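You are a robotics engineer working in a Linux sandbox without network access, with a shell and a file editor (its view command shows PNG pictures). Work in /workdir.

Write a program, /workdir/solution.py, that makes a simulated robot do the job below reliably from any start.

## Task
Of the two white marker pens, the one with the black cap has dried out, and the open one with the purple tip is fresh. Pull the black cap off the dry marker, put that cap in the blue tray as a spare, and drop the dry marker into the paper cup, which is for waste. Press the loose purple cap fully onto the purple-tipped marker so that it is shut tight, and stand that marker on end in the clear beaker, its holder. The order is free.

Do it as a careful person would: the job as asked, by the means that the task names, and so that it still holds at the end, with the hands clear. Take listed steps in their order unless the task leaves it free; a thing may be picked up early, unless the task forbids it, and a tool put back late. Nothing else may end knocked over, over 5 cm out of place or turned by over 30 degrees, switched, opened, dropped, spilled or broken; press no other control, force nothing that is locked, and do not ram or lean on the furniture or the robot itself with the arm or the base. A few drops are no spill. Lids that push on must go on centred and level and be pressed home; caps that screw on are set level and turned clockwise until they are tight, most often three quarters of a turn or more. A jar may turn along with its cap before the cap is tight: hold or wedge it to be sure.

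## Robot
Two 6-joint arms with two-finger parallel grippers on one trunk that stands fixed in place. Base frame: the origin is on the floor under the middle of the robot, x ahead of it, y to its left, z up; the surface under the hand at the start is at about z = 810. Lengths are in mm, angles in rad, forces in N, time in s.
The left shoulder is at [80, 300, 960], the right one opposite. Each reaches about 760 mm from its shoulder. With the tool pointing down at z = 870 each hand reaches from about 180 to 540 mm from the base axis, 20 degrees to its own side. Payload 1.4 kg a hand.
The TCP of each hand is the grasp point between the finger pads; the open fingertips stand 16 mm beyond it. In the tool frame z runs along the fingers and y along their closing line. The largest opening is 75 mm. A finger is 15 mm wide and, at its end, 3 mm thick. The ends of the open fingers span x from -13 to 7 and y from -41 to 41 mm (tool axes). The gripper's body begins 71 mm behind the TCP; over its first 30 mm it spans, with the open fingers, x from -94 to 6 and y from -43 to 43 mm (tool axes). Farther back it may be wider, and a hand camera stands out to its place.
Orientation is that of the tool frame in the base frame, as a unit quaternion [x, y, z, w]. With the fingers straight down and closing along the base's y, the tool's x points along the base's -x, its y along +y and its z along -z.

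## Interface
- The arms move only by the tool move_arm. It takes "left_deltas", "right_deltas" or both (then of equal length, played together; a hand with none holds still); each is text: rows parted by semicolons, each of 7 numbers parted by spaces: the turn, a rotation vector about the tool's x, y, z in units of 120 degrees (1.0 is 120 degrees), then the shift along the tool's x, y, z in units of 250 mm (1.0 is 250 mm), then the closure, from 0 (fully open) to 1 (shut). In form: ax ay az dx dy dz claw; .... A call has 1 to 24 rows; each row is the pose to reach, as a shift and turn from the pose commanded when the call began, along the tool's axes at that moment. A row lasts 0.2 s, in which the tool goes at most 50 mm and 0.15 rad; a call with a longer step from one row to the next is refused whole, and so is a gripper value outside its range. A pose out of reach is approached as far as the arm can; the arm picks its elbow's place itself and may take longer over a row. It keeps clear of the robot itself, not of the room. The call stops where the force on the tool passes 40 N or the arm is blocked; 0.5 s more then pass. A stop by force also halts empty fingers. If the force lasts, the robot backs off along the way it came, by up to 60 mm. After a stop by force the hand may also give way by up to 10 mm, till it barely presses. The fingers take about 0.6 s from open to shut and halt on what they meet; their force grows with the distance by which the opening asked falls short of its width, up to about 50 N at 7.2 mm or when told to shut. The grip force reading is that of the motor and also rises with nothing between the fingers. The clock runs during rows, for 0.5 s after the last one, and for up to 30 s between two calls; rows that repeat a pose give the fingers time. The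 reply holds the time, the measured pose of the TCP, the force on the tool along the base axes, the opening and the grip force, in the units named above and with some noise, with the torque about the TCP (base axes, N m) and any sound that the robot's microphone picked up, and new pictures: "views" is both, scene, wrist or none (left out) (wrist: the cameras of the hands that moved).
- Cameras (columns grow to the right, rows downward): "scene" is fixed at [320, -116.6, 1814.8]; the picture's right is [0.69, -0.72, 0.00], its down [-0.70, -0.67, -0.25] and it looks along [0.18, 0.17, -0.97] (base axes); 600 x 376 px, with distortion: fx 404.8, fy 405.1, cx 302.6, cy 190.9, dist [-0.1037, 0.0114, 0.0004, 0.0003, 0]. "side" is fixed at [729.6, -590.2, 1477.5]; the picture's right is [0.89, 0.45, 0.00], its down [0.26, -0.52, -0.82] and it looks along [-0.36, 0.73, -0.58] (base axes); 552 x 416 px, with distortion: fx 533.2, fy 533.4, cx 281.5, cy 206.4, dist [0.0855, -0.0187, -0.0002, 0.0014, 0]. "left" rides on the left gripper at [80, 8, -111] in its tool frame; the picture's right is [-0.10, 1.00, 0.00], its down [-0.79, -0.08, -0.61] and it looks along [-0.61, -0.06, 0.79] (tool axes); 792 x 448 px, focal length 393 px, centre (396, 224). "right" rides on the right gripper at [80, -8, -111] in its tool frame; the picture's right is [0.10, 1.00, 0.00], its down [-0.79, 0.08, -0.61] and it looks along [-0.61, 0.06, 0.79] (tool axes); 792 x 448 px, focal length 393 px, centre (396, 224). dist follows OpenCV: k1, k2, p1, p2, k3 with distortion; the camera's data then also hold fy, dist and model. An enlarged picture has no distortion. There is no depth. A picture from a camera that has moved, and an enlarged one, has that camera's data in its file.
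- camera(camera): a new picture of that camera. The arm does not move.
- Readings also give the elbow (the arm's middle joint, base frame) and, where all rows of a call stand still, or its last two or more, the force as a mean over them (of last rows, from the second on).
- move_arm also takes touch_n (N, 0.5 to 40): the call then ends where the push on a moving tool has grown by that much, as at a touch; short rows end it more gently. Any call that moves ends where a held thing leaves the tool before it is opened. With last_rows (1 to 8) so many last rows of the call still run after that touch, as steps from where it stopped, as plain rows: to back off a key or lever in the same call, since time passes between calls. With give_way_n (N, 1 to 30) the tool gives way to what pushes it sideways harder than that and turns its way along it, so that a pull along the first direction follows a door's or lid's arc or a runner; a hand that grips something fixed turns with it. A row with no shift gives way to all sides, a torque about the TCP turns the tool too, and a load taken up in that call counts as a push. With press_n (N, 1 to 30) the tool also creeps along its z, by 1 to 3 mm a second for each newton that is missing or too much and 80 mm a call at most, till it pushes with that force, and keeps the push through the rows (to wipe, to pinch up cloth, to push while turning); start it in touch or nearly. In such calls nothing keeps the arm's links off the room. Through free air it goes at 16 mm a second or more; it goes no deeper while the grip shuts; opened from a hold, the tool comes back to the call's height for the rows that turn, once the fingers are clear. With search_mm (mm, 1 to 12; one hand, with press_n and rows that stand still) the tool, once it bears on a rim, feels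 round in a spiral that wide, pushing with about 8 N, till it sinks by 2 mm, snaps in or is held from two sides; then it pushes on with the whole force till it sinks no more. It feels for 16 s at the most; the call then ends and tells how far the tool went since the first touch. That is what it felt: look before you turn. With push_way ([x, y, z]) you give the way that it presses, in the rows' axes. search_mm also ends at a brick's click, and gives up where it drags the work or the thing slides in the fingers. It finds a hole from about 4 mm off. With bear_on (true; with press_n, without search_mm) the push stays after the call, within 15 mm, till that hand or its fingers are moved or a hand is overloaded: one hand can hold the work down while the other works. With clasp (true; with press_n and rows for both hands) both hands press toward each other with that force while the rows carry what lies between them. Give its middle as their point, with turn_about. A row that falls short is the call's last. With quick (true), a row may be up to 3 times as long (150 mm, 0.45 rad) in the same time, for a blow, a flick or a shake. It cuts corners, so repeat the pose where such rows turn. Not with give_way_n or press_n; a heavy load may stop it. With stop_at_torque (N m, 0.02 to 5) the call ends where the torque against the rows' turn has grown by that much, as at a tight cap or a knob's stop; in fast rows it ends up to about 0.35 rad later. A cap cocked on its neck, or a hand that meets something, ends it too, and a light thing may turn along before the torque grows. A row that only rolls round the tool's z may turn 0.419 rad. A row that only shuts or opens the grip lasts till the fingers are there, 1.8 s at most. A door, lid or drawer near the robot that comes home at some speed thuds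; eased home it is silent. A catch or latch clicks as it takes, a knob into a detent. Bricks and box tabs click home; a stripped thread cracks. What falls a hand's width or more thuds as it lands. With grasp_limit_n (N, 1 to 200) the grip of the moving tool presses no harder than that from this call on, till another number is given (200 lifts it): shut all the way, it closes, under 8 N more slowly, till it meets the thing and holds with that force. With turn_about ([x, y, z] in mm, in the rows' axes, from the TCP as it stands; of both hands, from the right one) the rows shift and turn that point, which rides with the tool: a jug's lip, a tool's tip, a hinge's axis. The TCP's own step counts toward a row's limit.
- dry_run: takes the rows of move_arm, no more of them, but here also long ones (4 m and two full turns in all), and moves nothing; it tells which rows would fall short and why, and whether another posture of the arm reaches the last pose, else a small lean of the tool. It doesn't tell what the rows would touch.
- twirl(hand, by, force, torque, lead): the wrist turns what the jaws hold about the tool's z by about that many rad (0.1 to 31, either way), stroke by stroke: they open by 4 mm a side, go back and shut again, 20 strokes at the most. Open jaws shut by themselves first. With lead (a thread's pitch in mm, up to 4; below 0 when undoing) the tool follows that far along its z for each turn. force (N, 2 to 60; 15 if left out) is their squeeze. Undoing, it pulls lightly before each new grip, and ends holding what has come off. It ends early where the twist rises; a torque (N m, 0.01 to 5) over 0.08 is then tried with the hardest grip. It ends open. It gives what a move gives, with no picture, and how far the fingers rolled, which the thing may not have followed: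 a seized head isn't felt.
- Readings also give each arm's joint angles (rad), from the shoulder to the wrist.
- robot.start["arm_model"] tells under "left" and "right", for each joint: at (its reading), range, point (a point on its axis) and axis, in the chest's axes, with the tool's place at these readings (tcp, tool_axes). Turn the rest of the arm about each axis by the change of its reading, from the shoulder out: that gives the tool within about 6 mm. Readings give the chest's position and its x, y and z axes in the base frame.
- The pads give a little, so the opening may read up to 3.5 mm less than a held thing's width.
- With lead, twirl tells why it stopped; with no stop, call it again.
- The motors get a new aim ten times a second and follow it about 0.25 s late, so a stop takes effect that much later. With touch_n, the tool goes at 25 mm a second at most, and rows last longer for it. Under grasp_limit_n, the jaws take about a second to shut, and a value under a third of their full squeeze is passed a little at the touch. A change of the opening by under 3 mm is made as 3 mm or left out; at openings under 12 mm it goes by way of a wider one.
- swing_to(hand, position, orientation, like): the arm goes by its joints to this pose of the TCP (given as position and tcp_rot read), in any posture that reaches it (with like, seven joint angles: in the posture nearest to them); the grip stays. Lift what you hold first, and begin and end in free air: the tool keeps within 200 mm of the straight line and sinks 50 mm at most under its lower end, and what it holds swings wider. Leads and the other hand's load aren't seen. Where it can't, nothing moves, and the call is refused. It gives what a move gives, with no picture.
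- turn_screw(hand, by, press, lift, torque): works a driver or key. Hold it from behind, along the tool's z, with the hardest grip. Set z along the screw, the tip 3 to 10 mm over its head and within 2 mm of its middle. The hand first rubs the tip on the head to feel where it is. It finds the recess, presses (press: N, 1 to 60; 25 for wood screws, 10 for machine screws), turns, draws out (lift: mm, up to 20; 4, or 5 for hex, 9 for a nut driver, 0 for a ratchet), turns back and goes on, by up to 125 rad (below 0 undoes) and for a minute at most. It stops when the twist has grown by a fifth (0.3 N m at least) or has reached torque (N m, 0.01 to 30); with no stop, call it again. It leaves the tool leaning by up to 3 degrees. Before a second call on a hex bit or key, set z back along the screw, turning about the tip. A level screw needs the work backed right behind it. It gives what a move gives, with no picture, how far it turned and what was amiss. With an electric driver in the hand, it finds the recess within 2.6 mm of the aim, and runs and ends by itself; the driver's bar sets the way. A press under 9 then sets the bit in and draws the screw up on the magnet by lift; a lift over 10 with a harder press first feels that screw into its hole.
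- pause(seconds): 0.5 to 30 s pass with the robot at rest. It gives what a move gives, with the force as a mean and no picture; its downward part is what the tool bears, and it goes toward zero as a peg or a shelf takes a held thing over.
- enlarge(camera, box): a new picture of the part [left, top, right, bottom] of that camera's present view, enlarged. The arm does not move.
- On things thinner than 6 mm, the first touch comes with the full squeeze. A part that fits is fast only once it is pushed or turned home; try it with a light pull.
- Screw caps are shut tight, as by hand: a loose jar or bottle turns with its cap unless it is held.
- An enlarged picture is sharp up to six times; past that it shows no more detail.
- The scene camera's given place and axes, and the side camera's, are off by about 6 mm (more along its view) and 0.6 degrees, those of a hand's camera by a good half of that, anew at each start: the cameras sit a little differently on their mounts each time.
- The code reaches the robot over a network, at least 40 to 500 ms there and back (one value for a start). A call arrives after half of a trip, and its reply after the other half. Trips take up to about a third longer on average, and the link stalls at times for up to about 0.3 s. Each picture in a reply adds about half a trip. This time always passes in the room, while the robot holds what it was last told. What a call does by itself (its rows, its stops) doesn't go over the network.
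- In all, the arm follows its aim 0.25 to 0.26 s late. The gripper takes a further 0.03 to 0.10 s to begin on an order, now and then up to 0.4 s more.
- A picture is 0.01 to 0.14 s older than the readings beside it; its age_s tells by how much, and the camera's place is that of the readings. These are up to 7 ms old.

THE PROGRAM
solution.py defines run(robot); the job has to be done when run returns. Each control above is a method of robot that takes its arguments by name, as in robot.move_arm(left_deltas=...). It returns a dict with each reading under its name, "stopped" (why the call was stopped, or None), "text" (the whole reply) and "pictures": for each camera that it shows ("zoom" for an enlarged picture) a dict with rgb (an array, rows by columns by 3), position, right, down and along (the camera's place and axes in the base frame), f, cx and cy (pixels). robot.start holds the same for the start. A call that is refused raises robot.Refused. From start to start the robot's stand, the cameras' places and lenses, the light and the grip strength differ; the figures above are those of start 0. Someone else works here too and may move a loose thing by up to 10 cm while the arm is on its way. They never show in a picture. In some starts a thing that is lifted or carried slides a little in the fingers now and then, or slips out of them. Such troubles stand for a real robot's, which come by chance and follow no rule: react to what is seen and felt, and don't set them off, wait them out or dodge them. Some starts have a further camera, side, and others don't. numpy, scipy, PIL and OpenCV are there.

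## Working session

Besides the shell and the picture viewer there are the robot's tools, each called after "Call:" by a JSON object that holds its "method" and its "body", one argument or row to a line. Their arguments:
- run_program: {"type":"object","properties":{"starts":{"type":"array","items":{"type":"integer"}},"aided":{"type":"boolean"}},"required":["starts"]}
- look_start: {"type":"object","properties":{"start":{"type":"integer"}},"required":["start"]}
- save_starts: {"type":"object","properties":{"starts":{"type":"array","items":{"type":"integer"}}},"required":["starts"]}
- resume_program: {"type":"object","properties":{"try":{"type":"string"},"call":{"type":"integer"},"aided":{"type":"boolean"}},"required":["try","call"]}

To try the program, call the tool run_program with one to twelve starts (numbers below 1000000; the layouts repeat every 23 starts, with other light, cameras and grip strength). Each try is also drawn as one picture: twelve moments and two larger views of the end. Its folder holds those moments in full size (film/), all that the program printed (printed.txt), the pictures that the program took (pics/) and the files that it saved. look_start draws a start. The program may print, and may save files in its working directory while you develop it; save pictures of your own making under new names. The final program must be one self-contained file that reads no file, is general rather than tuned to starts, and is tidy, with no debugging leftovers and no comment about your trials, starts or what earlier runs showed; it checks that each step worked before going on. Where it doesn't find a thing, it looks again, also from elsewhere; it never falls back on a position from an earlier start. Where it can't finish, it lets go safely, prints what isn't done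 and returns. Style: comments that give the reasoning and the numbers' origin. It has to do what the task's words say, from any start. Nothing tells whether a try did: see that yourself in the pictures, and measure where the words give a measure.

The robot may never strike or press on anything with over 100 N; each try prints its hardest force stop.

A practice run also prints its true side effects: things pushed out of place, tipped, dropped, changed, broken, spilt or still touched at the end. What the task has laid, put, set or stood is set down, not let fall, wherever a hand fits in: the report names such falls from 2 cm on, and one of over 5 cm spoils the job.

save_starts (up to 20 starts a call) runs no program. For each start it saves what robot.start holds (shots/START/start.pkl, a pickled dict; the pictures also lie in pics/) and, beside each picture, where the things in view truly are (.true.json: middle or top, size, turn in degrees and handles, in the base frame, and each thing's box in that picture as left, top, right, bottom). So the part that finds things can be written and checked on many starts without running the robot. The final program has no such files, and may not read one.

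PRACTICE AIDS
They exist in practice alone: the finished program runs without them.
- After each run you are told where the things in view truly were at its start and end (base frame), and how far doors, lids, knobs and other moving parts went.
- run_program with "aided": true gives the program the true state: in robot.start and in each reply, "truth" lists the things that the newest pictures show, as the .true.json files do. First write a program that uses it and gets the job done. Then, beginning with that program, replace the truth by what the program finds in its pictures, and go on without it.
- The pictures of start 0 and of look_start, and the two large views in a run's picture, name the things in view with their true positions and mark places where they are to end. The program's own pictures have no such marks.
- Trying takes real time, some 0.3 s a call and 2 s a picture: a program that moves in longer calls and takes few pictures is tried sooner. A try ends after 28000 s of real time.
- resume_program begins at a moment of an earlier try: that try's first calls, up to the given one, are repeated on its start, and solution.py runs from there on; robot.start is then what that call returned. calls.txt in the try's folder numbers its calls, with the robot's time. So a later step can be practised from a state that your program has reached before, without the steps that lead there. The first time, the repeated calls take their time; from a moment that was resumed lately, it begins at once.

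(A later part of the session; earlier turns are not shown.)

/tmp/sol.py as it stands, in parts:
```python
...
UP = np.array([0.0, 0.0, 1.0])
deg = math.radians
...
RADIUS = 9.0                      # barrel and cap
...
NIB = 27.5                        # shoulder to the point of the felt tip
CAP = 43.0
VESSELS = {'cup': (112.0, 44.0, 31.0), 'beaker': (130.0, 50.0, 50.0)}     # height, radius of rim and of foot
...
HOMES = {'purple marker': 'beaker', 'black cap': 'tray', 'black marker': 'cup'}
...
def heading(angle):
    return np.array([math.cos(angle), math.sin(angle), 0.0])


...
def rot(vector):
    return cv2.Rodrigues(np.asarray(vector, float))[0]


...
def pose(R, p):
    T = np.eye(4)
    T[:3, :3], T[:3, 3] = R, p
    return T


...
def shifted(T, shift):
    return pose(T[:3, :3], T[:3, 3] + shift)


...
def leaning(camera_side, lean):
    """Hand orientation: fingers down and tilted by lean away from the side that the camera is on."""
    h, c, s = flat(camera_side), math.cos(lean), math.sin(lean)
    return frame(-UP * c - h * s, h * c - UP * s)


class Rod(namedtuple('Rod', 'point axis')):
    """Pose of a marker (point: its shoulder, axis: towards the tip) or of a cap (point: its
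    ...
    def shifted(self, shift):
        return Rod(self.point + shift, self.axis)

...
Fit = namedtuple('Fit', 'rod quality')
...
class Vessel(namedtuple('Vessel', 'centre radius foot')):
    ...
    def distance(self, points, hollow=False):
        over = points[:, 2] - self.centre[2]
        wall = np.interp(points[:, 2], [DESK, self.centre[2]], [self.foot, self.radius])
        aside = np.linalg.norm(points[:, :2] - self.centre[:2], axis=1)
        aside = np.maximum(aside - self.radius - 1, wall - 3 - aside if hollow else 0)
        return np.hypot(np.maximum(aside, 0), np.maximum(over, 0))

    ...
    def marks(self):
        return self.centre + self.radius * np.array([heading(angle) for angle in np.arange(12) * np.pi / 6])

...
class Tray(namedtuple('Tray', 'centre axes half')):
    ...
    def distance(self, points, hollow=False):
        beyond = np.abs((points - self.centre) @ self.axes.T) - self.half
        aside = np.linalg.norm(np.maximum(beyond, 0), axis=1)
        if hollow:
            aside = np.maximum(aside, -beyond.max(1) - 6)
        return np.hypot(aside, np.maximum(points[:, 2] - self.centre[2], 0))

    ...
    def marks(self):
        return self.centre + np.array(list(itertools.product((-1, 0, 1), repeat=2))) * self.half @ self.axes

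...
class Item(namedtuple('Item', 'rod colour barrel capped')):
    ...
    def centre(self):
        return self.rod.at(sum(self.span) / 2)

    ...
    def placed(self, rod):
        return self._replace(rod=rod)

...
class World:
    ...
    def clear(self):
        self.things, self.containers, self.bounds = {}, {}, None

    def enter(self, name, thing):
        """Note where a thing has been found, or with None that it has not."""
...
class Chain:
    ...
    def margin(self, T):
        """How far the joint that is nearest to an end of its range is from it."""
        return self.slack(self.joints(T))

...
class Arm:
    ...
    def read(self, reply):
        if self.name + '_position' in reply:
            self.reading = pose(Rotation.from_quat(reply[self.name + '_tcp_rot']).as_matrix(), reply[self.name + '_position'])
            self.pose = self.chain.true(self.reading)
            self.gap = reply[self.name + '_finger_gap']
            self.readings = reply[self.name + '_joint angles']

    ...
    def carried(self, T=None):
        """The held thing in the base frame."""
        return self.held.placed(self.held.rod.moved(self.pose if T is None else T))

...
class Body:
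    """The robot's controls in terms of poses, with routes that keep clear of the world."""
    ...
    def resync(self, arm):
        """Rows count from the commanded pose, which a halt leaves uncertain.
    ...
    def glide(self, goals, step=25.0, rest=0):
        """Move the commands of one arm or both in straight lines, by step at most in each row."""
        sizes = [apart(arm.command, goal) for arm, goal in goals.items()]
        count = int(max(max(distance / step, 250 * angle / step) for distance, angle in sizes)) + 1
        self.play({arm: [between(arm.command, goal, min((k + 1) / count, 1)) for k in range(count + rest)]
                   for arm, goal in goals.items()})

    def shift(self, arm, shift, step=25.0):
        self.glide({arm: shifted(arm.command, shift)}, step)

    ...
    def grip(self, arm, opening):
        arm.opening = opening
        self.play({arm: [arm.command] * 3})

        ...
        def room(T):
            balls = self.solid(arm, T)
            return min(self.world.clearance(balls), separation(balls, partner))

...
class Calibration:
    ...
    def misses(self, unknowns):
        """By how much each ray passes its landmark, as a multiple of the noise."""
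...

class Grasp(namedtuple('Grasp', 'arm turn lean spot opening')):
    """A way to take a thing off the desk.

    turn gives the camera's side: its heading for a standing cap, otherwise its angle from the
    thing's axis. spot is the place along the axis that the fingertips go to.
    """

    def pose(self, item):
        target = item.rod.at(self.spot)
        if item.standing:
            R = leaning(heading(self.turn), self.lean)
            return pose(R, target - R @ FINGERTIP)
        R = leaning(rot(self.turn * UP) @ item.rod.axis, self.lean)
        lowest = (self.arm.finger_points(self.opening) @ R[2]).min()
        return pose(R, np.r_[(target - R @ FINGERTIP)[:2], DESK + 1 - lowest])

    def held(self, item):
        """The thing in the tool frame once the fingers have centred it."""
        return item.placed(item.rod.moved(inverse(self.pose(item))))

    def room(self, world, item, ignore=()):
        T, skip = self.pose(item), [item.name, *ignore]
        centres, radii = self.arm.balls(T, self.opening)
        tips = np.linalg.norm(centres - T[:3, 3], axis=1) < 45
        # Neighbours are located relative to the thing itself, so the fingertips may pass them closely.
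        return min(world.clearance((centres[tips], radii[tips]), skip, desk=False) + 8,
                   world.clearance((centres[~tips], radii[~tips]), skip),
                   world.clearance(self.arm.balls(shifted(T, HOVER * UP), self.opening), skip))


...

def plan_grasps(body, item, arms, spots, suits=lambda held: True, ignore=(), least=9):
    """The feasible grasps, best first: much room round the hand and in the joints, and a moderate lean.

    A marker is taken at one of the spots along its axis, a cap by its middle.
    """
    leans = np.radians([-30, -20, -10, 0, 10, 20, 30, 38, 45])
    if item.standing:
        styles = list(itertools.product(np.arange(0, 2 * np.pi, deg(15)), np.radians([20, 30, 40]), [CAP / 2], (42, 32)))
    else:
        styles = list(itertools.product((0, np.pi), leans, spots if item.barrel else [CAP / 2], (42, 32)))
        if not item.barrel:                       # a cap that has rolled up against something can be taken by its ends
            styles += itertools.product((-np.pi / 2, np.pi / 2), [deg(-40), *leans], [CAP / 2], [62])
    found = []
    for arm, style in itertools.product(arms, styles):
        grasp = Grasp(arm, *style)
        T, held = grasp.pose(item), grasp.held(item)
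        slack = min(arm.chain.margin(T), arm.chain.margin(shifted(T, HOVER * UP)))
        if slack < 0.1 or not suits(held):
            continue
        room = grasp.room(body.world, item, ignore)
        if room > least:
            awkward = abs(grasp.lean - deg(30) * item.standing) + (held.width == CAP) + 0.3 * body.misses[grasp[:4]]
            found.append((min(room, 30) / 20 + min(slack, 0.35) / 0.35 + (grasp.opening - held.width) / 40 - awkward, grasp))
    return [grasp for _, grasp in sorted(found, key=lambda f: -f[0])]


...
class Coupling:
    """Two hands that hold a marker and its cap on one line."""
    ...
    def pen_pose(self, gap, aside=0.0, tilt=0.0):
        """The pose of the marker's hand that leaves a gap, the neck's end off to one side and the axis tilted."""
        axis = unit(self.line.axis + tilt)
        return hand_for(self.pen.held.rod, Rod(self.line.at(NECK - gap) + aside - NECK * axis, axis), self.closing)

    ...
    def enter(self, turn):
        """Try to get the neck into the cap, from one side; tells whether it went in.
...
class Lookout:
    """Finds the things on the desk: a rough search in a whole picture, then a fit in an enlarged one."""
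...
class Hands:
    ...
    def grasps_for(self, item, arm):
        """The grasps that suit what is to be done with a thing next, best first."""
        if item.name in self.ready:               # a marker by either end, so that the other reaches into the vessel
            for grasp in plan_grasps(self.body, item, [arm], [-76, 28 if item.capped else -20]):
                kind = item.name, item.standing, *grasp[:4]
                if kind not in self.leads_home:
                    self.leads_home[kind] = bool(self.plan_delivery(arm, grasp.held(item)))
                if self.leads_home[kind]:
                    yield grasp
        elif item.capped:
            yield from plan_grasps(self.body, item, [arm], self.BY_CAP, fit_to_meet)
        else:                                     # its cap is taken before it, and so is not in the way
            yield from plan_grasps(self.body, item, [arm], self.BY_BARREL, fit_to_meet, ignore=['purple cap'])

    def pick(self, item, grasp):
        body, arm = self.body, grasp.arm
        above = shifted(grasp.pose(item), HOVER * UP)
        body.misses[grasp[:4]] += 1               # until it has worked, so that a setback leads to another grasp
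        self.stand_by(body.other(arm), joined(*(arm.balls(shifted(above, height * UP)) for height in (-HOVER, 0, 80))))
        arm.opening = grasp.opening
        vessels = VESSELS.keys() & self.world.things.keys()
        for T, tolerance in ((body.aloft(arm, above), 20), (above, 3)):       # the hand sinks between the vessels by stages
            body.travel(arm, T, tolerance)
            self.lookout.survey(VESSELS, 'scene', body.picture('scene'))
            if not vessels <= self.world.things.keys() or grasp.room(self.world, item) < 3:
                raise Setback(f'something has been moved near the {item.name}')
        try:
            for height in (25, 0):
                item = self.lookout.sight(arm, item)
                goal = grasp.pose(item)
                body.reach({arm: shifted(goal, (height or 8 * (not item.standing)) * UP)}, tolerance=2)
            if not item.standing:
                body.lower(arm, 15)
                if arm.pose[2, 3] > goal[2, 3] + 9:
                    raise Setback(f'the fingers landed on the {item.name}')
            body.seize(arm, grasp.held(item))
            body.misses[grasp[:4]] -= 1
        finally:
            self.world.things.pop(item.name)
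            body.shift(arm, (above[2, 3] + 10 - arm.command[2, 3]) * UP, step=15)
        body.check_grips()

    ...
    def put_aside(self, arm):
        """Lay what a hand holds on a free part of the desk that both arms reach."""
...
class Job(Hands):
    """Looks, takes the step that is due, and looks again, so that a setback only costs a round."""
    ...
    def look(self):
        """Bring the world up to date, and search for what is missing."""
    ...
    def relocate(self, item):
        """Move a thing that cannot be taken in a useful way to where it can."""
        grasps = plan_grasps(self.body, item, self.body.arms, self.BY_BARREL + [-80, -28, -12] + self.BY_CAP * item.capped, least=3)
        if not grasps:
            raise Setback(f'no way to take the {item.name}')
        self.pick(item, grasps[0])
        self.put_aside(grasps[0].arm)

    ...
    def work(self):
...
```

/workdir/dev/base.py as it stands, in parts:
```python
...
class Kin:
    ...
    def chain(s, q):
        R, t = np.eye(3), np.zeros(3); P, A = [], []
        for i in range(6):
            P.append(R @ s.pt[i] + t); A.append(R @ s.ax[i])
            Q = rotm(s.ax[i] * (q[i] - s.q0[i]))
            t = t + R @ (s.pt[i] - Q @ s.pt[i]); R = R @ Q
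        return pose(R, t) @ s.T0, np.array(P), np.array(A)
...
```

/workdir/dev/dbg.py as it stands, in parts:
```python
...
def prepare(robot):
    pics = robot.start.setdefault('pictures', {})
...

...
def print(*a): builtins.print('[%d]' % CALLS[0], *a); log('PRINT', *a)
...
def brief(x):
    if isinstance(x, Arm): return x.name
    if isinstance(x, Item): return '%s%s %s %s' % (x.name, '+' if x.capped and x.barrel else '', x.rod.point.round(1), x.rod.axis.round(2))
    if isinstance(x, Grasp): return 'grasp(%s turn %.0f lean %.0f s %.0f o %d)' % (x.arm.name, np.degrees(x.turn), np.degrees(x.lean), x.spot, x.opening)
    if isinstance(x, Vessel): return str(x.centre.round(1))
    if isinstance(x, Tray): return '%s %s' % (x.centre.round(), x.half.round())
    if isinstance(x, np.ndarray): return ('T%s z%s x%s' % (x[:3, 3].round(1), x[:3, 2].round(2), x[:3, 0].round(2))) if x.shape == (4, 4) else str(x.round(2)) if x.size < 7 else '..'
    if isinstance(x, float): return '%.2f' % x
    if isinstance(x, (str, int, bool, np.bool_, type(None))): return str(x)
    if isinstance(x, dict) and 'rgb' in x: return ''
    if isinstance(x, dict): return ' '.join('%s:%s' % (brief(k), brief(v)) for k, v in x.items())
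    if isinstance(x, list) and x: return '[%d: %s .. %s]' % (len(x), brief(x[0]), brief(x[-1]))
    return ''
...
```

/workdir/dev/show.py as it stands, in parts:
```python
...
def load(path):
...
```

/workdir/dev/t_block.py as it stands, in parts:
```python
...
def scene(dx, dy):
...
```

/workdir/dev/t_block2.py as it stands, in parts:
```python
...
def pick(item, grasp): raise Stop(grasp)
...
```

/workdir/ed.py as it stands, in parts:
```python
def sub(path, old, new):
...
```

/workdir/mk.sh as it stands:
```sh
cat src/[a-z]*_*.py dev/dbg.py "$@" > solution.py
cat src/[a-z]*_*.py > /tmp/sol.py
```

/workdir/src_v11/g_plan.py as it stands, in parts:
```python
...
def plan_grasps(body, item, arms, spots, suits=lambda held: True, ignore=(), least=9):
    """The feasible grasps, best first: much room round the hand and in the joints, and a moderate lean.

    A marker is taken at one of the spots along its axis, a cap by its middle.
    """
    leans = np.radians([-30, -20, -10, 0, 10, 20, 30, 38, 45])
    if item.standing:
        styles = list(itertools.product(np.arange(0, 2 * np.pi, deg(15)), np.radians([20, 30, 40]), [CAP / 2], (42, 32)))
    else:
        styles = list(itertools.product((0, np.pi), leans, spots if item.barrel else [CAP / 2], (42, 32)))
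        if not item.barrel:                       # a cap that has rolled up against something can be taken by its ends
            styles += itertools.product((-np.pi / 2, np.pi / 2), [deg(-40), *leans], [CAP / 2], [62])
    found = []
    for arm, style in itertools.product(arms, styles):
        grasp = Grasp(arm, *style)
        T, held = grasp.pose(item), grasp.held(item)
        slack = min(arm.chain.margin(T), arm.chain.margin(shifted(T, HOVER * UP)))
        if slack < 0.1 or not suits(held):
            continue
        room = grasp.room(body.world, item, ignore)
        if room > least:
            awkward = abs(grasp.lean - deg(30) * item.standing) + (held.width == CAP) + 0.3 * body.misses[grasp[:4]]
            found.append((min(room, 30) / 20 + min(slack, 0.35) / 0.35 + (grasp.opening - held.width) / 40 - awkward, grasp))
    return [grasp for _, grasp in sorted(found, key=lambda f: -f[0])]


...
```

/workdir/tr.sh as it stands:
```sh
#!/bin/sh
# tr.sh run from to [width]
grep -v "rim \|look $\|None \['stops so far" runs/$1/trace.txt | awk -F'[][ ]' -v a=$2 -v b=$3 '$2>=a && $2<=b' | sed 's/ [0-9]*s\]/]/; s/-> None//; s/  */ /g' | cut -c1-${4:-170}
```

```bash
cd /workdir && PYTHONPATH=. python - <<'EOF'
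from ed import *
sub('g', """class Grasp(namedtuple('Grasp', 'arm turn lean spot opening')):
    \"\"\"A way to take a thing off the desk.

    turn gives the camera's side: its heading for a standing cap, otherwise its angle from the
    thing's axis. spot is the place along the axis that the fingertips go to.
    \"\"\"
""", """class Grasp(namedtuple('Grasp', 'arm turn lean bank spot opening')):
    \"\"\"A way to take a thing off the desk.

    turn gives the camera's side: its heading for a standing cap, otherwise its angle from the
    thing's axis. bank tips the hand sideways about that axis, and spot is the place along it
    that the fingertips go to.
    \"\"\"

    @property
    def kind(self):
        return self[:-1]
""")
sub('g', "        R = leaning(rot(self.turn * UP) @ item.rod.axis, self.lean)\n", "        R = rot(self.bank * item.rod.axis) @ leaning(rot(self.turn * UP) @ item.rod.axis, self.lean)\n")
sub('g', "suits=lambda held: True, ignore=(), least=9):", "suits=lambda held: True, ignore=(), least=9, banks=(0,)):")
sub('g', "np.radians([20, 30, 40]), [CAP / 2], (42, 32))", "np.radians([20, 30, 40]), [0], [CAP / 2], (42, 32))")
sub('g', "itertools.product((0, np.pi), leans, spots if", "itertools.product((0, np.pi), leans, banks, spots if")
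sub('g', "[deg(-40), *leans], [CAP / 2], [62])", "[deg(-40), *leans], [0], [CAP / 2], [62])")
sub('g', "(held.width == CAP) + 0.3 * body.misses[grasp[:4]]", "1.5 * abs(grasp.bank) + (held.width == CAP) + 0.3 * body.misses[grasp.kind]")
sub('j', "kind = item.name, item.standing, *grasp[:4]", "kind = item.name, item.standing, grasp.kind")
sub('j', "body.misses[grasp[:4]] += 1              ", "body.misses[grasp.kind] += 1             ")
sub('j', "body.misses[grasp[:4]] -= 1", "body.misses[grasp.kind] -= 1")
sub('j', """        grasps = plan_grasps(self.body, item, self.body.arms, self.BY_BARREL + [-80, -28, -12] + self.BY_CAP * item.capped, least=3)
""", """        # Tipped by 20 degrees, the hand clears a vessel right beside the thing, and the fingertips still pass its middle by 3 mm.
        spots = self.BY_BARREL + [-80, -28, -12] + self.BY_CAP * item.capped
        grasps = plan_grasps(self.body, item, self.body.arms, spots, least=3, banks=np.radians([0, -10, 10, -20, 20]))
""")
EOF
grep -n "\[:4\]" src/*; cat src/[a-z]*_*.py > /tmp/sol.py
python dev/t_block2.py 0 200 beaker,cup > /tmp/b0.txt & python dev/t_block2.py 1 200 tray,purple_marker,black_marker,purple_cap > /tmp/b1.txt; wait; tail -n 50 /tmp/b0.txt | sed 's/marker reloc//g; s/  */ /g'| cut -c1-170;  tail -n 30 /tmp/b1.txt | sed 's/marker reloc//g; s/  */ /g' | cut -c1-400
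```

```text
(-50, -50) cup [-90. -24.] ['purple right [ 0. 0. 0.35 -28. 42. ] room 28 1.3s', 'black right [ 0. 0.17 0.35 -42. 42. ] room 31 1.9s']
(-50, -50) cup [-65. 54.] ['black left [ 3.14 0. 0.35 -12. 42. ] room 19 2.7s']
(-50, 0) cup [-85. -14.] ['purple right [ 0. 0. 0.35 -42. 42. ] room 31 2.0s', 'black left [ 0. 0. 0.17 -42. 42. ] room 29 2.0s']
(-50, -50) beaker [26. 79.] ['purple right [ 0. 0. 0.35 -80. 42. ] room 20 1.8s']
(-100, 0) cup [-90. 11.] ['black left [ 0. 0. 0. -55. 42.] room 12 2.5s']
(-50, 0) cup [-65. -57.] ['purple left [ 3.14 0.35 0.35 -80. 42. ] room 24 1.8s']
(0, 0) cup [-65. -22.] ['purple right [ 0. 0. 0.35 -42. 42. ] room 29 1.5s', 'black left [ 0. 0. 0. -42. 42.] room 30 2.0s']
(-50, -50) cup [-62. 29.] ['black right [ 0. 0.35 0.35 -80. 42. ] room 29 2.2s']
(-50, -50) cup [-88. -36.] ['purple right [ 0. 0. 0.35 -28. 42. ] room 23 1.8s', 'black right [ 0. 0.17 0.35 -28. 42. ] room 30 1.7s']
(-50, 0) beaker [27. 74.] ['purple right [ 0. 0. 0.17 -80. 42. ] room 19 1.2s']
(-100, 0) cup [-89. -43.] ['purple right [ 0. -0.17 0.17 -12. 42. ] room 15 1.5s', 'black left [ 0. -0.17 0. -28. 42. ] room 30 2.2s']
(-50, 0) cup [-63. -47.] ['purple right [ 0. 0. 0.35 -28. 42. ] room 20 1.5s']
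(0, 0) cup [-89. 11.] ['purple right [ 0. 0. 0.35 -55. 42. ] room 32 1.1s', 'black left [ 0. 0. 0. -55. 42.] room 13 1.4s']
(-50, 0) cup [-68. 62.] ['black left [ 3.14 0. 0.35 -12. 42. ] room 18 1.9s']
(-50, 0) cup [-59. 34.] ['black left [ 3.14 0.17 0.35 -80. 42. ] room 27 1.6s']
(-50, 0) cup [-82. 42.] ['black left [ 3.14 0. 0.35 24. 42. ] room 14 1.8s']
(-100, 50) beaker [30. 92.] ['purple right [ 0. 0. 0.35 -80. 42. ] room 20 1.2s']
(-50, 0) cup [-52. -68.] ['purple left [ 3.14 0.35 0.35 -80. 42. ] room 22 1.2s']
(-100, 0) cup [-62. 49.] ['black left [ 3.14 0. 0.35 -12. 42. ] room 20 1.6s']
(-50, -50) cup [-53. 16.] ['black left [ 3.14 0. 0.35 -55. 42. ] room 29 2.1s']
(0, 0) cup [-88. -45.] ['purple right [ 0. 0. 0.35 -12. 42. ] room 15 1.1s']
(-100, 50) cup [-52. -27.] ['purple right [ 0. 0. 0.35 -42. 42. ] room 31 1.4s']
(-50, -50) beaker [ 8. 64.] ['purple right [ 0. 0. 0.17 -80. 42. ] room 16 1.4s']
(-100, 0) cup [-73. 11.] ['black left [ 0. 0. 0. -55. 42.] room 16 1.8s']
(0, 0) beaker [29. 75.] ['purple right [ 0. 0. 0.35 -68. 42. ] room 23 1.5s']
(-50, 0) beaker [28. 72.] ['purple right [ 0. 0. 0.17 -80. 42. ] room 20 1.7s']
(-50, -50) cup [-60. 54.] ['black left [ 3.14 0. 0.35 -12. 42. ] room 24 2.2s']
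(-100, 50) beaker [18. 55.] ['purple right [ 0. 0. 0.17 -80. 42. ] room 23 1.7s']
(-100, 0) cup [-71. -5.] ['purple right [ 0. 0. 0.35 -55. 42. ] room 30 1.9s', 'black left [ 0. 0. 0. -42. 42.] room 22 2.4s']
(-100, 50) beaker [15. 72.] ['purple right [ 0. 0. 0.35 -80. 42. ] room 20 1.7s']
(-100, 0) beaker [12. 67.] ['purple right [ 0. 0. 0.35 -80. 42. ] room 20 1.8s']
(0, 0) cup [-84. 48.] ['black left [ 3.14 0. 0.35 24. 42. ] room 14 1.9s']
(-100, 50) cup [-76. -47.] ['purple right [ 0. -0.17 0.17 -12. 42. ] room 15 1.1s']
(0, 0) cup [-51. -50.] ['purple right [ 0. 0. 0.35 -28. 42. ] room 25 0.9s']
(-100, 50) beaker [13. 72.] ['purple right [ 0. 0. 0.35 -80. 42. ] room 19 1.1s']
(0, 0) cup [-86. 27.] ['purple right [ 0. 0. 0.35 -55. 42. ] room 32 0.9s', 'black left [ 0. 0.17 0.35 -80. 42. ] room 22 1.4s']
(-100, 0) cup [-88. 14.] ['black left [ 0. 0. 0. -55. 42.] room 10 1.7s']
(-100, 0) beaker [ 9. 57.] ['purple right [ 0. 0. 0.17 -80. 42. ] room 18 1.1s']
[(('beaker', 'all'), 89), (('beaker', 'reloc'), 11), (('cup', 'all'), 111), (('cup', 'reloc'), 35)]
(0, 0) purple marker [60. 77.] ['purple left [ 3.14 0.17 0.35 -68. 42. ] room 31 1.1s']
(0, 0) purple marker [57. 50.] ['purple left [ 3.14 0.17 0.35 -80. 42. ] room 35 1.0s']
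(-100, 50) black marker [-34. -41.] ['black left [ 0. 0. 0. -80. 42.] room 33 2.4s']
(-50, 0) black marker [ 88. -20.] ['black left [ 0. 0. 0. -68. 42.] room 16 1.4s']
(0, 0) black marker [70. 3.] ['black left [ 0. 0. 0.17 -42. 42. ] room 27 1.3s']
(-100, 0) black marker [ 78. -14.] ['black left [ 0. 0. 0. -68. 42.] room 17 2.0s']
(0, 0) purple marker [51. 53.] ['purple left [ 3.14 0.17 0.35 -80. 42. ] room 38 1.2s']
(-50, 0) purple marker [85. 35.] ['purple left [ 3.14 0.17 0.35 -68. 42. ] room 10 1.0s']
(0, 0) purple marker [62. 35.] ['purple left [ 3.14 0.35 0.35 -80. 42. ] room 22 0.9s']
(0, 0) black marker [ 77. -45.] ['black left [ 0. -0.17 0.17 -80. 42. ] room 23 1.1s']
(-50, -50) purple marker [58. 35.] ['purple left [ 3.14 0.17 0.35 -80. 42. ] room 28 1.1s']
(-100, 0) purple marker [-10. -94.] ['purple right [ 0. 0. 0.35 -80. 42. ] room 4 1.6s']
(-50, -50) purple marker [61. 71.] ['purple left [ 3.14 0.17 0.35 -68. 42. ] room 32 1.2s']
(-50, -50) purple marker [96. 26.] ['purple right [ 0. -0.35 0.35 -12. 42. ] room 13 1.0s']
(-100, 50) purple marker [ -9. -61.] ['purple right [ 0. -0.17 0.17 -80. 42. ] room 25 1.4s']
[(('black marker', 'all'), 44), (('black marker', 'reloc'), 5), (('purple cap', 'all'), 47), (('purple marker', 'all'), 67), (('purple marker', 'reloc'), 10), (('tray', 'all'), 42)]
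```

```bash
cd /workdir && PYTHONPATH=. python - <<'EOF'
from ed import *
sub('g', """        if slack < 0.1 or not suits(held):
            continue
""", """        lopsided = grasp.opening * abs(grasp.bank) > RADIUS + 3       # the higher fingertip would pass over the thing
        if slack < 0.1 or lopsided or not suits(held):
            continue
""")
sub('j', """        # Tipped by 20 degrees, the hand clears a vessel right beside the thing, and the fingertips still pass its middle by 3 mm.
        spots = self.BY_BARREL + [-80, -28, -12] + self.BY_CAP * item.capped
""", """        spots = self.BY_BARREL + [-80, -28, -12] + self.BY_CAP * item.capped
        # The fingers' backs slope by about 20 degrees: tipped that far, the hand clears a vessel right beside the thing.
""")
EOF
cat > dev/bank.py <<'EOF'

BK = {}
_advance = Job.advance
def _advance2(self):
    rng = BK.setdefault('rng', np.random.default_rng(int(self.body.cameras['scene']['rgb'].sum())))
    if BK.get('n', 0) < 4 and not any(a.held for a in self.body.arms):
        BK['n'] = BK.get('n', 0) + 1
        self.look()
        item = self.world.things[['purple marker', 'black marker'][BK['n'] % 2]]
        gs = plan_grasps(self.body, item, self.body.arms, self.BY_BARREL + [-80, -28, -12] + self.BY_CAP * item.capped, least=3, banks=np.radians([-20, 20]))
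        g = gs[rng.integers(min(len(gs), 30))]
        print('BANK', item.name, g.arm.name, np.round(g[1:], 2))
        self.pick(item, g); self.put_aside(g.arm)
        return
    _advance(self)
Job.advance = _advance2
Job.ROUNDS = 30
EOF
sed -i "s/'grasp(%s turn %.0f lean %.0f s %.0f o %d)' % (x.arm.name, np.degrees(x.turn), np.degrees(x.lean), x.spot/'grasp(%s turn %.0f lean %.0f bank %.0f s %.0f o %d)' % (x.arm.name, np.degrees(x.turn), np.degrees(x.lean), np.degrees(x.bank), x.spot/" dev/dbg.py
sh mk.sh dev/truth.py
python dev/t_block2.py 0 200 beaker,cup > /tmp/b0.txt & python dev/t_block2.py 1 200 purple_marker,black_marker > /tmp/b1.txt; wait; tail -qn 1 /tmp/b0.txt /tmp/b1.txt; grep -h "BLOCKED\|room [0-9] " /tmp/b0.txt /tmp/b1.txt | sed 's/marker reloc//g; s/  */ /g'| cut -c1-170
```

```text
[(('beaker', 'all'), 89), (('beaker', 'reloc'), 11), (('cup', 'all'), 111), (('cup', 'reloc'), 35)]
[(('black marker', 'all'), 97), (('black marker', 'reloc'), 16), (('purple marker', 'all'), 103), (('purple marker', 'reloc'), 17)]
(-50, 0) cup [-65. -57.] ['purple right [ 0. 0. 0.17 -12. 42. ] room 8 1.0s']
(0, 0) cup [-88. -45.] ['purple right [ 0. 0. 0.17 -28. 42. ] room 9 0.9s']
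(0, 0) cup [-84. 48.] ['black left [ 3.14 0. 0.17 24. 42. ] room 9 1.7s']
(0, 0) cup [-86. 27.] ['purple right [ 0. 0. 0.35 -55. 32. ] room 32 1.4s', 'black left [ 0. 0. 0. -68. 42.] room 4 1.5s']
(-100, 50) purple marker [86. 32.] ['purple left [ 3.14 0. 0.17 -80. 42. ] room 8 1.1s']
```

Call:
{"method": "run_program", "body": {
  "starts": [149],
  "aided": true
}}

```text
start 149: the program ran to its end; ended at 528 s after 283 calls; force stops 0; side effects: none; picture: runs/051_start149/film.png
truly, at the start (base frame, mm): marker middle [420.0, 161.0, 819.0], turned 0.0 degrees; paper cup middle [570.0, 110.0, 866.0], turned 0.0 degrees; marker middle [450.0, -89.0, 819.0], turned 0.0 degrees; beaker middle [510.0, -170.0, 875.0], turned 0.0 degrees; experiment module middle [540.0, -390.0, 860.0], turned 0.0 degrees; first desk right drawer middle [492.0, -230.0, 691.0], slid to 0.0 (shut 0.0, open 320.0); marker cap middle [420.0, 108.0, 819.0], turned 0.0 degrees; parts tray middle [500.0, 430.0, 845.0], turned 90.0 degrees; marker cap middle [410.0, 70.0, 831.0], turned 0.0 degrees; first desk left drawer middle [492.0, 370.0, 691.0], slid to 0.0 (shut 0.0, open 320.0); first power console direct voltage knob middle [701.0, -280.0, 930.0], turned to 0.0 degrees (shut 0.0, open 240.0); first power console direct current switch middle [705.0, -180.0, 910.0], turned to -7.0 degrees (shut -7.0, open 7.0); first power console voltage knob middle [701.0, 330.0, 925.0], turned to -0.0 degrees (shut 0.0, open 228.0)
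truly, at the end (base frame, mm): marker middle [576.0, 124.0, 872.0], turned -30.0 degrees; paper cup middle [570.0, 109.0, 866.0], turned 0.0 degrees; marker middle [511.0, -169.0, 873.0], turned 38.0 degrees; beaker middle [510.0, -170.0, 875.0], turned 0.0 degrees; parts tray middle [500.0, 430.0, 845.0], turned 90.0 degrees; marker cap middle [504.0, 432.0, 823.0], turned -180.0 degrees; experiment module middle [540.0, -390.0, 860.0], turned 0.0 degrees; fuse holder middle [409.0, -347.0, 680.0], turned -90.0 degrees; first desk left drawer middle [492.0, 370.0, 691.0], slid to 0.0 (shut 0.0, open 320.0)
truly, parts that move: first desk right drawer slides from 0 (shut) to 320 (open) mm: 0 at the start, 0 to 0 on the way, 0 at the end; first desk left drawer slides from 0 (shut) to 320 (open) mm: 0 at the start, 0 to 0 on the way, 0 at the end; first power console direct voltage knob turns from 0 (shut) to 240 (open) degrees: 0 at the start, 0 to 0 on the way, 0 at the end; first power console direct current switch turns from -7 (shut) to 7 (open) degrees: -7 at the start, -7 to -7 on the way, -7 at the end; first power console voltage knob turns from 0 (shut) to 228 (open) degrees: -0 at the start, -0 to -0 on the way, -0 at the end; first reverse contactor plunger slides from 0 (shut) to 5 (open) mm: -0 at the start, -0 to -0 on the way, -0 at the end; first contactor module stop button slides from 0 (shut) to 3 (open) mm: -0 at the start, -0 to -0 on the way, -0 at the end; first power console start button slides from 0 (shut) to 3 (open) mm: -0 at the start, -0 to -0 on the way, -0 at the end
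[283] The purple marker is in the beaker.
[283] The black cap is in the tray.
[283] The black marker is in the cup.
```

```bash
cd /workdir && cat dev/res12.py; sed -n 86,104p runs/050_start149/calls.txt
```

```text
def resume(robot):
    prepare(robot); w = true_world(); b = Body(robot, w); L, R = b.arms
    for a in b.arms: a.opening = 0
    L.held = Item(Rod(np.array([-50.55, -3.99, 51.97]), unit([-0.78, 0.02, 0.63])), 'purple', True, False)
    R.held = Item(Rod(np.array([5.09, -1.9, 28.31]), unit([-0.5, 0, -0.86])), 'purple', False, True)
    M = np.array([[-0.08, 1., 0.06, 437.66], [0.82, 0.1, -0.56, 148.49], [-0.57, 0.01, -0.82, 1000.21]]); L.command = pose(frame(M[:, 2], M[:, 0]), M[:, 3])
    M = np.array([[-0.93, -0.01, 0.37, 436.49], [0.37, 0., 0.93, 33.21], [-0.01, 1., -0., 992.]]); R.command = pose(frame(M[:, 2], M[:, 0]), M[:, 3])
    return b, L, R, Coupling(b, L, R)
86 221.5 s move_arm
87 222.7 s move_arm
88 223.8 s move_arm
89 225.4 s move_arm
90 227.3 s move_arm
91 232.9 s move_arm
92 236.7 s move_arm
93 237.0 s camera
94 237.5 s enlarge
95 238.0 s enlarge
96 238.4 s enlarge
97 238.9 s enlarge
98 239.4 s enlarge
99 240.3 s camera
100 240.8 s enlarge
101 241.3 s enlarge
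102 241.7 s enlarge
103 242.2 s enlarge
104 242.8 s enlarge
```

Call:
{"method": "save_starts", "body": {
  "starts": [149]
}}

```text
shots/149: start.pkl, pics/000_scene.true.json, pics/000_right.true.json, pics/000_left.true.json, pics/000_side.true.json
```

```bash
cd /workdir && cat > dev/mkres.py <<'EOF'
import pickle, sys, numpy as np
s = pickle.load(open('shots/%s/start.pkl' % sys.argv[1], 'rb'))
def plain(x):
    if isinstance(x, dict): return {k: plain(v) for k, v in x.items()}
    if isinstance(x, (list, tuple, np.ndarray)): return [plain(v) for v in x]
    return x.item() if isinstance(x, np.generic) else x
keep = {k: plain(s[k]) for k in ('arm_model', 'chest position', 'left_position', 'right_position', 'left_tcp_rot', 'right_tcp_rot')}
open('dev/res.py', 'w').write('''

FIRST = %r
def run(robot):
    prepare(robot); robot.start['arm_model'] = FIRST['arm_model']; robot.start.setdefault('chest position', FIRST['chest position'])
    job = Job(robot)
    for a in job.body.arms:
        a.first = pose(Rotation.from_quat(FIRST[a.name + '_tcp_rot']).as_matrix(), FIRST[a.name + '_position'])
        job.body.resync(a)
    job.work()
''' % keep)
EOF
python dev/mkres.py 149 && sh mk.sh dev/truth.py dev/res.py
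```

```text
(no output)
```

Call:
{"method": "resume_program", "body": {
  "try": "050_start149",
  "call": 92,
  "aided": true
}}

```text
start 149: the program ran to its end; ended at 793 s after 320 calls; force stops 0; side effects: none; picture: runs/053_start149/film.png
truly, at the start (base frame, mm): marker middle [420.0, 161.0, 819.0], turned 0.0 degrees; paper cup middle [570.0, 110.0, 866.0], turned 0.0 degrees; marker middle [450.0, -89.0, 819.0], turned 0.0 degrees; beaker middle [510.0, -170.0, 875.0], turned 0.0 degrees; experiment module middle [540.0, -390.0, 860.0], turned 0.0 degrees; first desk right drawer middle [492.0, -230.0, 691.0], slid to 0.0 (shut 0.0, open 320.0); marker cap middle [420.0, 108.0, 819.0], turned 0.0 degrees; parts tray middle [500.0, 430.0, 845.0], turned 90.0 degrees; marker cap middle [410.0, 70.0, 831.0], turned 0.0 degrees; first desk left drawer middle [492.0, 370.0, 691.0], slid to 0.0 (shut 0.0, open 320.0); first power console direct voltage knob middle [701.0, -280.0, 930.0], turned to 0.0 degrees (shut 0.0, open 240.0); first power console direct current switch middle [705.0, -180.0, 910.0], turned to -7.0 degrees (shut -7.0, open 7.0); first power console voltage knob middle [701.0, 330.0, 925.0], turned to -0.0 degrees (shut 0.0, open 228.0)
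truly, at the end (base frame, mm): marker middle [574.0, 126.0, 872.0], turned -25.0 degrees; paper cup middle [570.0, 109.0, 866.0], turned 0.0 degrees; marker middle [519.0, -89.0, 873.0], turned -167.0 degrees; beaker middle [519.0, -87.0, 875.0], turned -3.0 degrees; parts tray middle [500.0, 430.0, 845.0], turned 90.0 degrees; marker cap middle [503.0, 432.0, 823.0], turned 180.0 degrees; experiment module middle [540.0, -390.0, 860.0], turned 0.0 degrees; fuse holder middle [409.0, -347.0, 680.0], turned -90.0 degrees; first desk left drawer middle [492.0, 370.0, 691.0], slid to 0.0 (shut 0.0, open 320.0)
truly, parts that move: first desk right drawer slides from 0 (shut) to 320 (open) mm: 0 at the start, 0 to 0 on the way, 0 at the end; first desk left drawer slides from 0 (shut) to 320 (open) mm: 0 at the start, 0 to 0 on the way, 0 at the end; first power console direct voltage knob turns from 0 (shut) to 240 (open) degrees: 0 at the start, 0 to 0 on the way, 0 at the end; first power console direct current switch turns from -7 (shut) to 7 (open) degrees: -7 at the start, -7 to -7 on the way, -7 at the end; first power console voltage knob turns from 0 (shut) to 228 (open) degrees: -0 at the start, -0 to -0 on the way, -0 at the end; first power console start button slides from 0 (shut) to 3 (open) mm: -0 at the start, -0 to -0 on the way, -0 at the end; first reverse contactor plunger slides from 0 (shut) to 5 (open) mm: -0 at the start, -0 to -0 on the way, -0 at the end; first contactor module stop button slides from 0 (shut) to 3 (open) mm: -0 at the start, -0 to -0 on the way, -0 at the end
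[317] The purple marker is in the beaker.
[317] The black cap is in the tray.
[317] The black marker is in the cup.
```

```bash
cd /workdir && ./tr.sh 053_start149 50 110 200 | grep -v "route n" | head -50; sh mk.sh dev/truth.py dev/bank.py
```

```text
[50] edges_within [517. -88. 940.] -> 232 
[50] find_tray -> [506. 433. 880.] [ 87. 126.] 
[53] /look cup:[569. 109. 922.] beaker:[517. -88. 940.] tray:[506. 433. 880.] [ 87. 126.] black marker:black marker+ [419.4 129.4 819. ] [-0.01 -1. -0. ] purple marker:purple marker [ 447.6 -120.2 819
[53] plan_grasps purple cap [414.4 12.2 810. ] [-0. 0. 1.] [1: right .. right] [1: 24 .. 24] -> [55: grasp(right turn 150 lean 30 bank 0 s 22 o 42) .. grasp(right turn 165 lean 20 bank 0 s 22 o 32)] 
[53] plan_grasps purple marker [ 447.6 -120.2 819. ] [-0.01 -1. 0. ] [1: left .. left] [3: -68 .. -42] -> 
[53] plan_grasps purple cap [414.4 12.2 810. ] [-0. 0. 1.] [1: left .. left] [1: 24 .. 24] -> [72: grasp(left turn 120 lean 30 bank 0 s 22 o 42) .. grasp(left turn 105 lean 20 bank 0 s 22 o 32)] 
[53] plan_grasps purple marker [ 447.6 -120.2 819. ] [-0.01 -1. 0. ] [1: right .. right] [3: -68 .. -42] -> 
[53] relocate purple marker [ 447.6 -120.2 819. ] [-0.01 -1. 0. ]
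[53] plan_grasps purple marker [ 447.6 -120.2 819. ] [-0.01 -1. 0. ] [6: -68 .. -12] -> [12: grasp(right turn 0 lean 0 bank 20 s -68 o 32) .. grasp(left turn 180 lean 45 bank 20 s -55 o 32)] 
[53] pick purple marker [ 447.6 -120.2 819. ] [-0.01 -1. 0. ] grasp(right turn 0 lean 0 bank 20 s -68 o 32)
[53] stand_by left
[55] travel right T[446.7 -48.4 994. ] z[ 0.52 0.15 -0.84] x[ 0.01 -0.98 -0.17] 20 off 2.3
[59] travel right T[442.5 -52.2 882.5] z[ 0.34 -0. -0.94] x[-0.01 -1. 0. ] 3 off 2.7
[63] sight right purple marker [ 447.6 -120.2 819. ] [-0.01 -1. 0. ] -> purple marker [ 448. -121.6 819. ] [-0.01 -1. 0. ] fit#35
[67] sight right purple marker [ 448. -121.6 819. ] [-0.01 -1. 0. ] -> purple marker [ 448.5 -121. 819. ] [-0.01 -1. 0. ] fit#36
[73] lower right 15 [443.37 -52.94 832.39] lag [-0.49 -0.15 7.11] F [1. 2.1 6.6]
[74] grip right 0 16.7 [443.73 -52.84 830.39]
[76] TRUE pick right purple marker: off(tool) [-1.2 2.8 -1.7] tilt believed 90 true 90
[76] put_aside right
[76] plan_laying right purple marker [68. -0.5 14.6] [ 1. 0. -0.] [14: [417.24 10. 810. ] .. [ 457.24 -120. 810. ]] 810.00 -> 
[76] plan_laying right purple marker [68. -0.5 14.6] [ 1. 0. -0.] [14: [417.24 10. 810. ] .. [ 457.24 -120. 810. ]] 810.00 -> [2: T[471. 34.8 867.7] z[ 0.19 0.32 -0.93] x[-0.46 -0.8 -0.37] .. T[445.6 
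[76] plan_grasps purple marker [442.6 -15.3 819. ] [-0.5 -0.87 0. ] [1: left .. left] [3: -68 .. -42] -> 
[76] plan_grasps purple marker [442.6 -15.3 819. ] [-0.5 -0.87 0. ] [1: right .. right] [3: -68 .. -42] -> 
[76] plan_grasps purple marker [388. 50. 819.] [-1. 0. 0.] [1: left .. left] [3: -68 .. -42] -> [1: grasp(left turn 0 lean 10 bank 0 s -42 o 32) .. grasp(left turn 0 lean 10 bank 0 s -42 o 32)] 
[76] plan_grasps purple marker [388. 50. 819.] [-1. 0. 0.] [1: right .. right] [3: -68 .. -42] -> [1: grasp(right turn 0 lean 10 bank 0 s -42 o 32) .. grasp(right turn 0 lean 10 bank 0 s -42 o 32)] 
[76] stand_by left
[78] travel right T[445.6 50.5 917.7] z[ 0.37 -0. -0.93] x[-0.93 0. -0.37] off 1.8
[88] lower right 22 [445.66 50.03 862.63] lag [-1.5 0.17 3.89] F [4.2 4.5 3.9]
[89] grip right 32.00 31.7 [445.26 48.91 857.96]
[92] travel right T[ 184.6 -502.9 975. ] z[ 0.09 -0.15 -0.98] x[-0.49 0.85 -0.17] off 0.8
[93] TRUE put_aside [('', [420.0, 161.0, 819.0], 0.0, 90), ('', [420.0, 52.0, 819.0], 90.0, 90)]
[99] /look tray:[506. 433. 880.] [ 87. 126.] cup:[569. 109. 922.] beaker:[517. -88. 940.] black marker:black marker+ [419.4 129.5 819. ] [-0.01 -1. 0. ] purple marker:purple marker [387.1 51.9 819. ] 
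[99] plan_grasps purple cap [414.4 12.2 810. ] [-0. 0. 1.] [1: right .. right] [1: 24 .. 24] -> [51: grasp(right turn 240 lean 30 bank 0 s 22 o 42) .. grasp(right turn 165 lean 20 bank 0 s 22 o 32)] 
[99] plan_grasps purple marker [387.1 51.9 819. ] [-1. -0. 0.] [1: left .. left] [3: -68 .. -42] -> [2: grasp(left turn 0 lean 10 bank 0 s -42 o 42) .. grasp(left turn 0 lean 10 bank 0 s -42 o 32)] 
[99] pick purple cap [414.4 12.2 810. ] [-0. 0. 1.] grasp(right turn 240 lean 30 bank 0 s 22 o 42)
[99] stand_by left
[101] travel right T[413.9 8.1 974.7] z[ 0.36 0.53 -0.77] x[-0.35 -0.69 -0.64] 20 off 1.1
[105] travel right T[410.3 5.3 895.3] z[ 0.25 0.43 -0.87] x[-0.43 -0.75 -0.5 ] 3 off 2.4
[109] sight right purple cap [414.4 12.2 810. ] [-0. 0. 1.] -> purple cap [416.1 18.9 810. ] [-0. 0. 1.] fit#40
```

View /workdir/runs/053_start149/film.png

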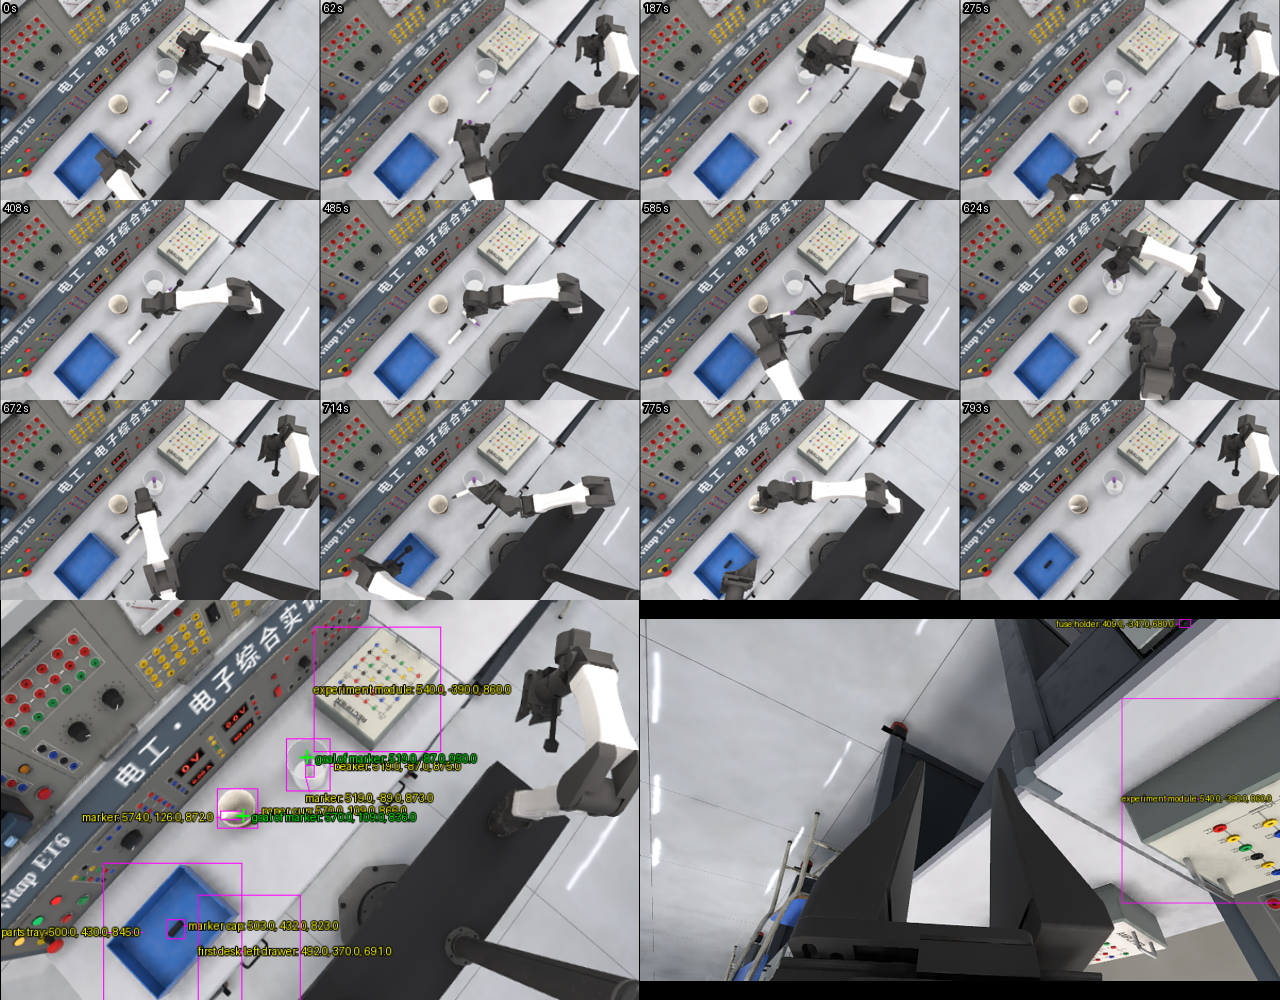

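```bash
cd /workdir && cat > dev/t_logic.py <<'EOF'
import time, traceback, os
exec(open('dev/t_block.py').read().split("if __name__")[0])
cv2.setNumThreads(1)
np.set_printoptions(precision=2, suppress=True, linewidth=200)
LOG = []
_print = print
def print(*a): LOG.append(' '.join(map(str, a)))
def gap(a, b):
    if isinstance(a, Item): return b.distance(a.marks()).min() - 9
    if isinstance(b, Item): return gap(b, a)
    return min(b.distance(a.marks()*[1,1,0]+[0,0,819]).min(), a.distance(b.marks()*[1,1,0]+[0,0,819]).min())
def play(self, paths):
    for arm, path in paths.items():
        if path:
            if min(arm.chain.margin(T) for T in path) < -0.01: print('RANGE', arm.name, sys._getframe(2).f_code.co_name, sys._getframe(3).f_code.co_name)
            arm.command = arm.pose = path[-1]
        arm.gap = arm.opening or 17
Body.play = play
Body.lower = lambda self, arm, d: self.shift(arm, -{15: 9, 22: 12, 35: 8, 6: 6}.get(d, 0) * UP)
def seize(self, arm, held): self.grip(arm, 0); arm.held = held
Body.seize = seize
Body.picture = Body.close_up = Body.resync = Lookout.survey = Job.locate_held = Coupling.measure = Job.calibrate = lambda *a: None
Lookout.sight = lambda s, a, item: item
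Lookout.vessels = lambda s, c, name, p: iter([s.world.things[name]])
Lookout.tray_unmoved = Coupling.holds = lambda *a: True
Coupling.press = lambda *a: 30
def go(c, g): c.body.glide({c.pen: c.pen_pose(g)}); return True
Coupling.enter = lambda c, t: go(c, 0)
Coupling.pull = lambda c: go(c, NIB + 25)
def fit_rod(view, shape, guess, *a): return Fit(guess, 1)
def look(self):
    self.done = set(self.delivered); self.leads_home = {}; self.round = getattr(self, 'round', -1) + 1
    self.disturb(self)
Job.look = look
for n in ('pick', 'put_aside', 'deliver', 'take_barrel', 'bring_together'):
    def wrap(f, n=n):
        def g(self, *a):
            if n == 'pick': print('pick', a[0].name, a[0].centre.round()[:2], a[0].rod.axis.round(1), a[1].arm.name[0], np.round(a[1][1:], 2), 'room %.0f' % a[1].room(self.world, a[0]))
            else: print(n, a[0].name[0], a[0].held.name)
            return f(self, *a)
        return g
    setattr(Job, n, wrap(getattr(Job, n)))
_pl = plan_laying
def plan_laying(*a, **k):
    r = _pl(*a, **k)
    if k.get('fall') and r: print('FALL')
    return r
def one(seed, mode):
    rng = np.random.default_rng(seed); LOG.clear()
    off = [(0,0),(-50,-50),(-50,0),(-100,50),(-100,0)][seed % 5]
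    job = scene(*off); w = job.world; when = rng.integers(0, 5) if mode == 'move' else rng.integers(1, 8)
    def ok(new, name, g): return min(gap(new, t) for n, t in w.things.items() if n != name) > g and new.marks()[:,0].max() < 735+off[0] and new.marks()[:,1].min() > -285+off[1] and new.marks()[:,0].min() > 390+off[0]
    def disturb(job):
        if job.round != when: return
        if mode == 'move':
            names = [n for n in w.things for _ in range(4 if n in VESSELS else 1)]
            for _ in range(200):
                name = names[rng.integers(len(names))]
                d = rng.uniform(50,100)*heading(rng.uniform(0,2*np.pi)); new = w.things[name].shifted(d)
                if ok(new, name, 6) and all((new.distance(c) - r).min() > 10 for c, r in map(job.body.solid, job.body.arms)):
                    w.enter(name, new); print('MOVE', name, d.round()[:2]); break
        else:
            arms = [a for a in job.body.arms if a.held]
            if not arms: return
            arm = arms[rng.integers(len(arms))]; it = arm.carried()
            for _ in range(500):
                c = np.r_[it.centre[:2] + rng.normal(0, 50, 2), 819]; ax = heading(rng.uniform(0, 6.28))
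                new = it.placed(Rod(c - sum(it.span)/2*ax, ax))
                if ok(new, it.name, -1):
                    w.enter(it.name, new); arm.held = None; arm.gap = 0; print('SLIP', it.name, c.round()[:2], ax.round(1)); break
    job.disturb = disturb
    t = time.time()
    try: job.work()
    except Exception: print('CRASH', traceback.format_exc())
    good = job.done == set(HOMES)
    flags = [k for k in ('FALL', 'CRASH', 'RANGE', 'Setback') if any(l.startswith(k) for l in LOG)]
    _print('==', seed, off, 'OK' if good else 'FAIL', 'rounds', job.round, flags, [l for l in LOG if l[:4] in ('MOVE', 'SLIP')], '%.0fs' % (time.time() - t))
    if not good or flags or job.round > 13 or os.environ.get('V'): _print('\n'.join('      ' + l for l in LOG))
    sys.stdout.flush()
for seed in eval(sys.argv[2]): one(seed, sys.argv[1])
EOF
export OMP_NUM_THREADS=1 OPENBLAS_NUM_THREADS=1; cat src/[a-z]*_*.py > /tmp/sol.py; V=1 python dev/t_logic.py move "range(2)"
```

```text
== 0 (0, 0) OK rounds 9 [] ['MOVE beaker [61. 16.]'] 10s
      pick purple cap [460.  70.] [0. 0. 1.] r [ 4.19  0.52  0.   21.5  42.  ] room 32
      pick purple marker [500. -89.] [ 0. -1.  0.] l [  3.14   0.66   0.   -68.    42.  ] room 30
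      bring_together l purple marker
      deliver r purple marker
      MOVE beaker [61. 16.]
      pick black marker [470. 153.] [ 0. -1.  0.] l [ 3.14  0.17  0.   24.   42.  ] room 43
      take_barrel l black marker
      deliver l black cap
      deliver r black marker
      The purple marker is in the beaker.
      The black cap is in the tray.
      The black marker is in the cup.
== 1 (-50, -50) OK rounds 9 [] ['MOVE beaker [60. 77.]'] 9s
      pick purple cap [410.  20.] [0. 0. 1.] r [ 4.19  0.52  0.   21.5  42.  ] room 32
      pick purple marker [ 450. -139.] [ 0. -1.  0.] l [  3.14   0.66   0.   -68.    42.  ] room 30
      MOVE beaker [60. 77.]
      bring_together l purple marker
      deliver r purple marker
      pick black marker [420. 103.] [ 0. -1.  0.] l [ 3.14  0.    0.   24.   42.  ] room 37
      take_barrel l black marker
      deliver l black cap
      deliver r black marker
      The purple marker is in the beaker.
      The black cap is in the tray.
      The black marker is in the cup.
```

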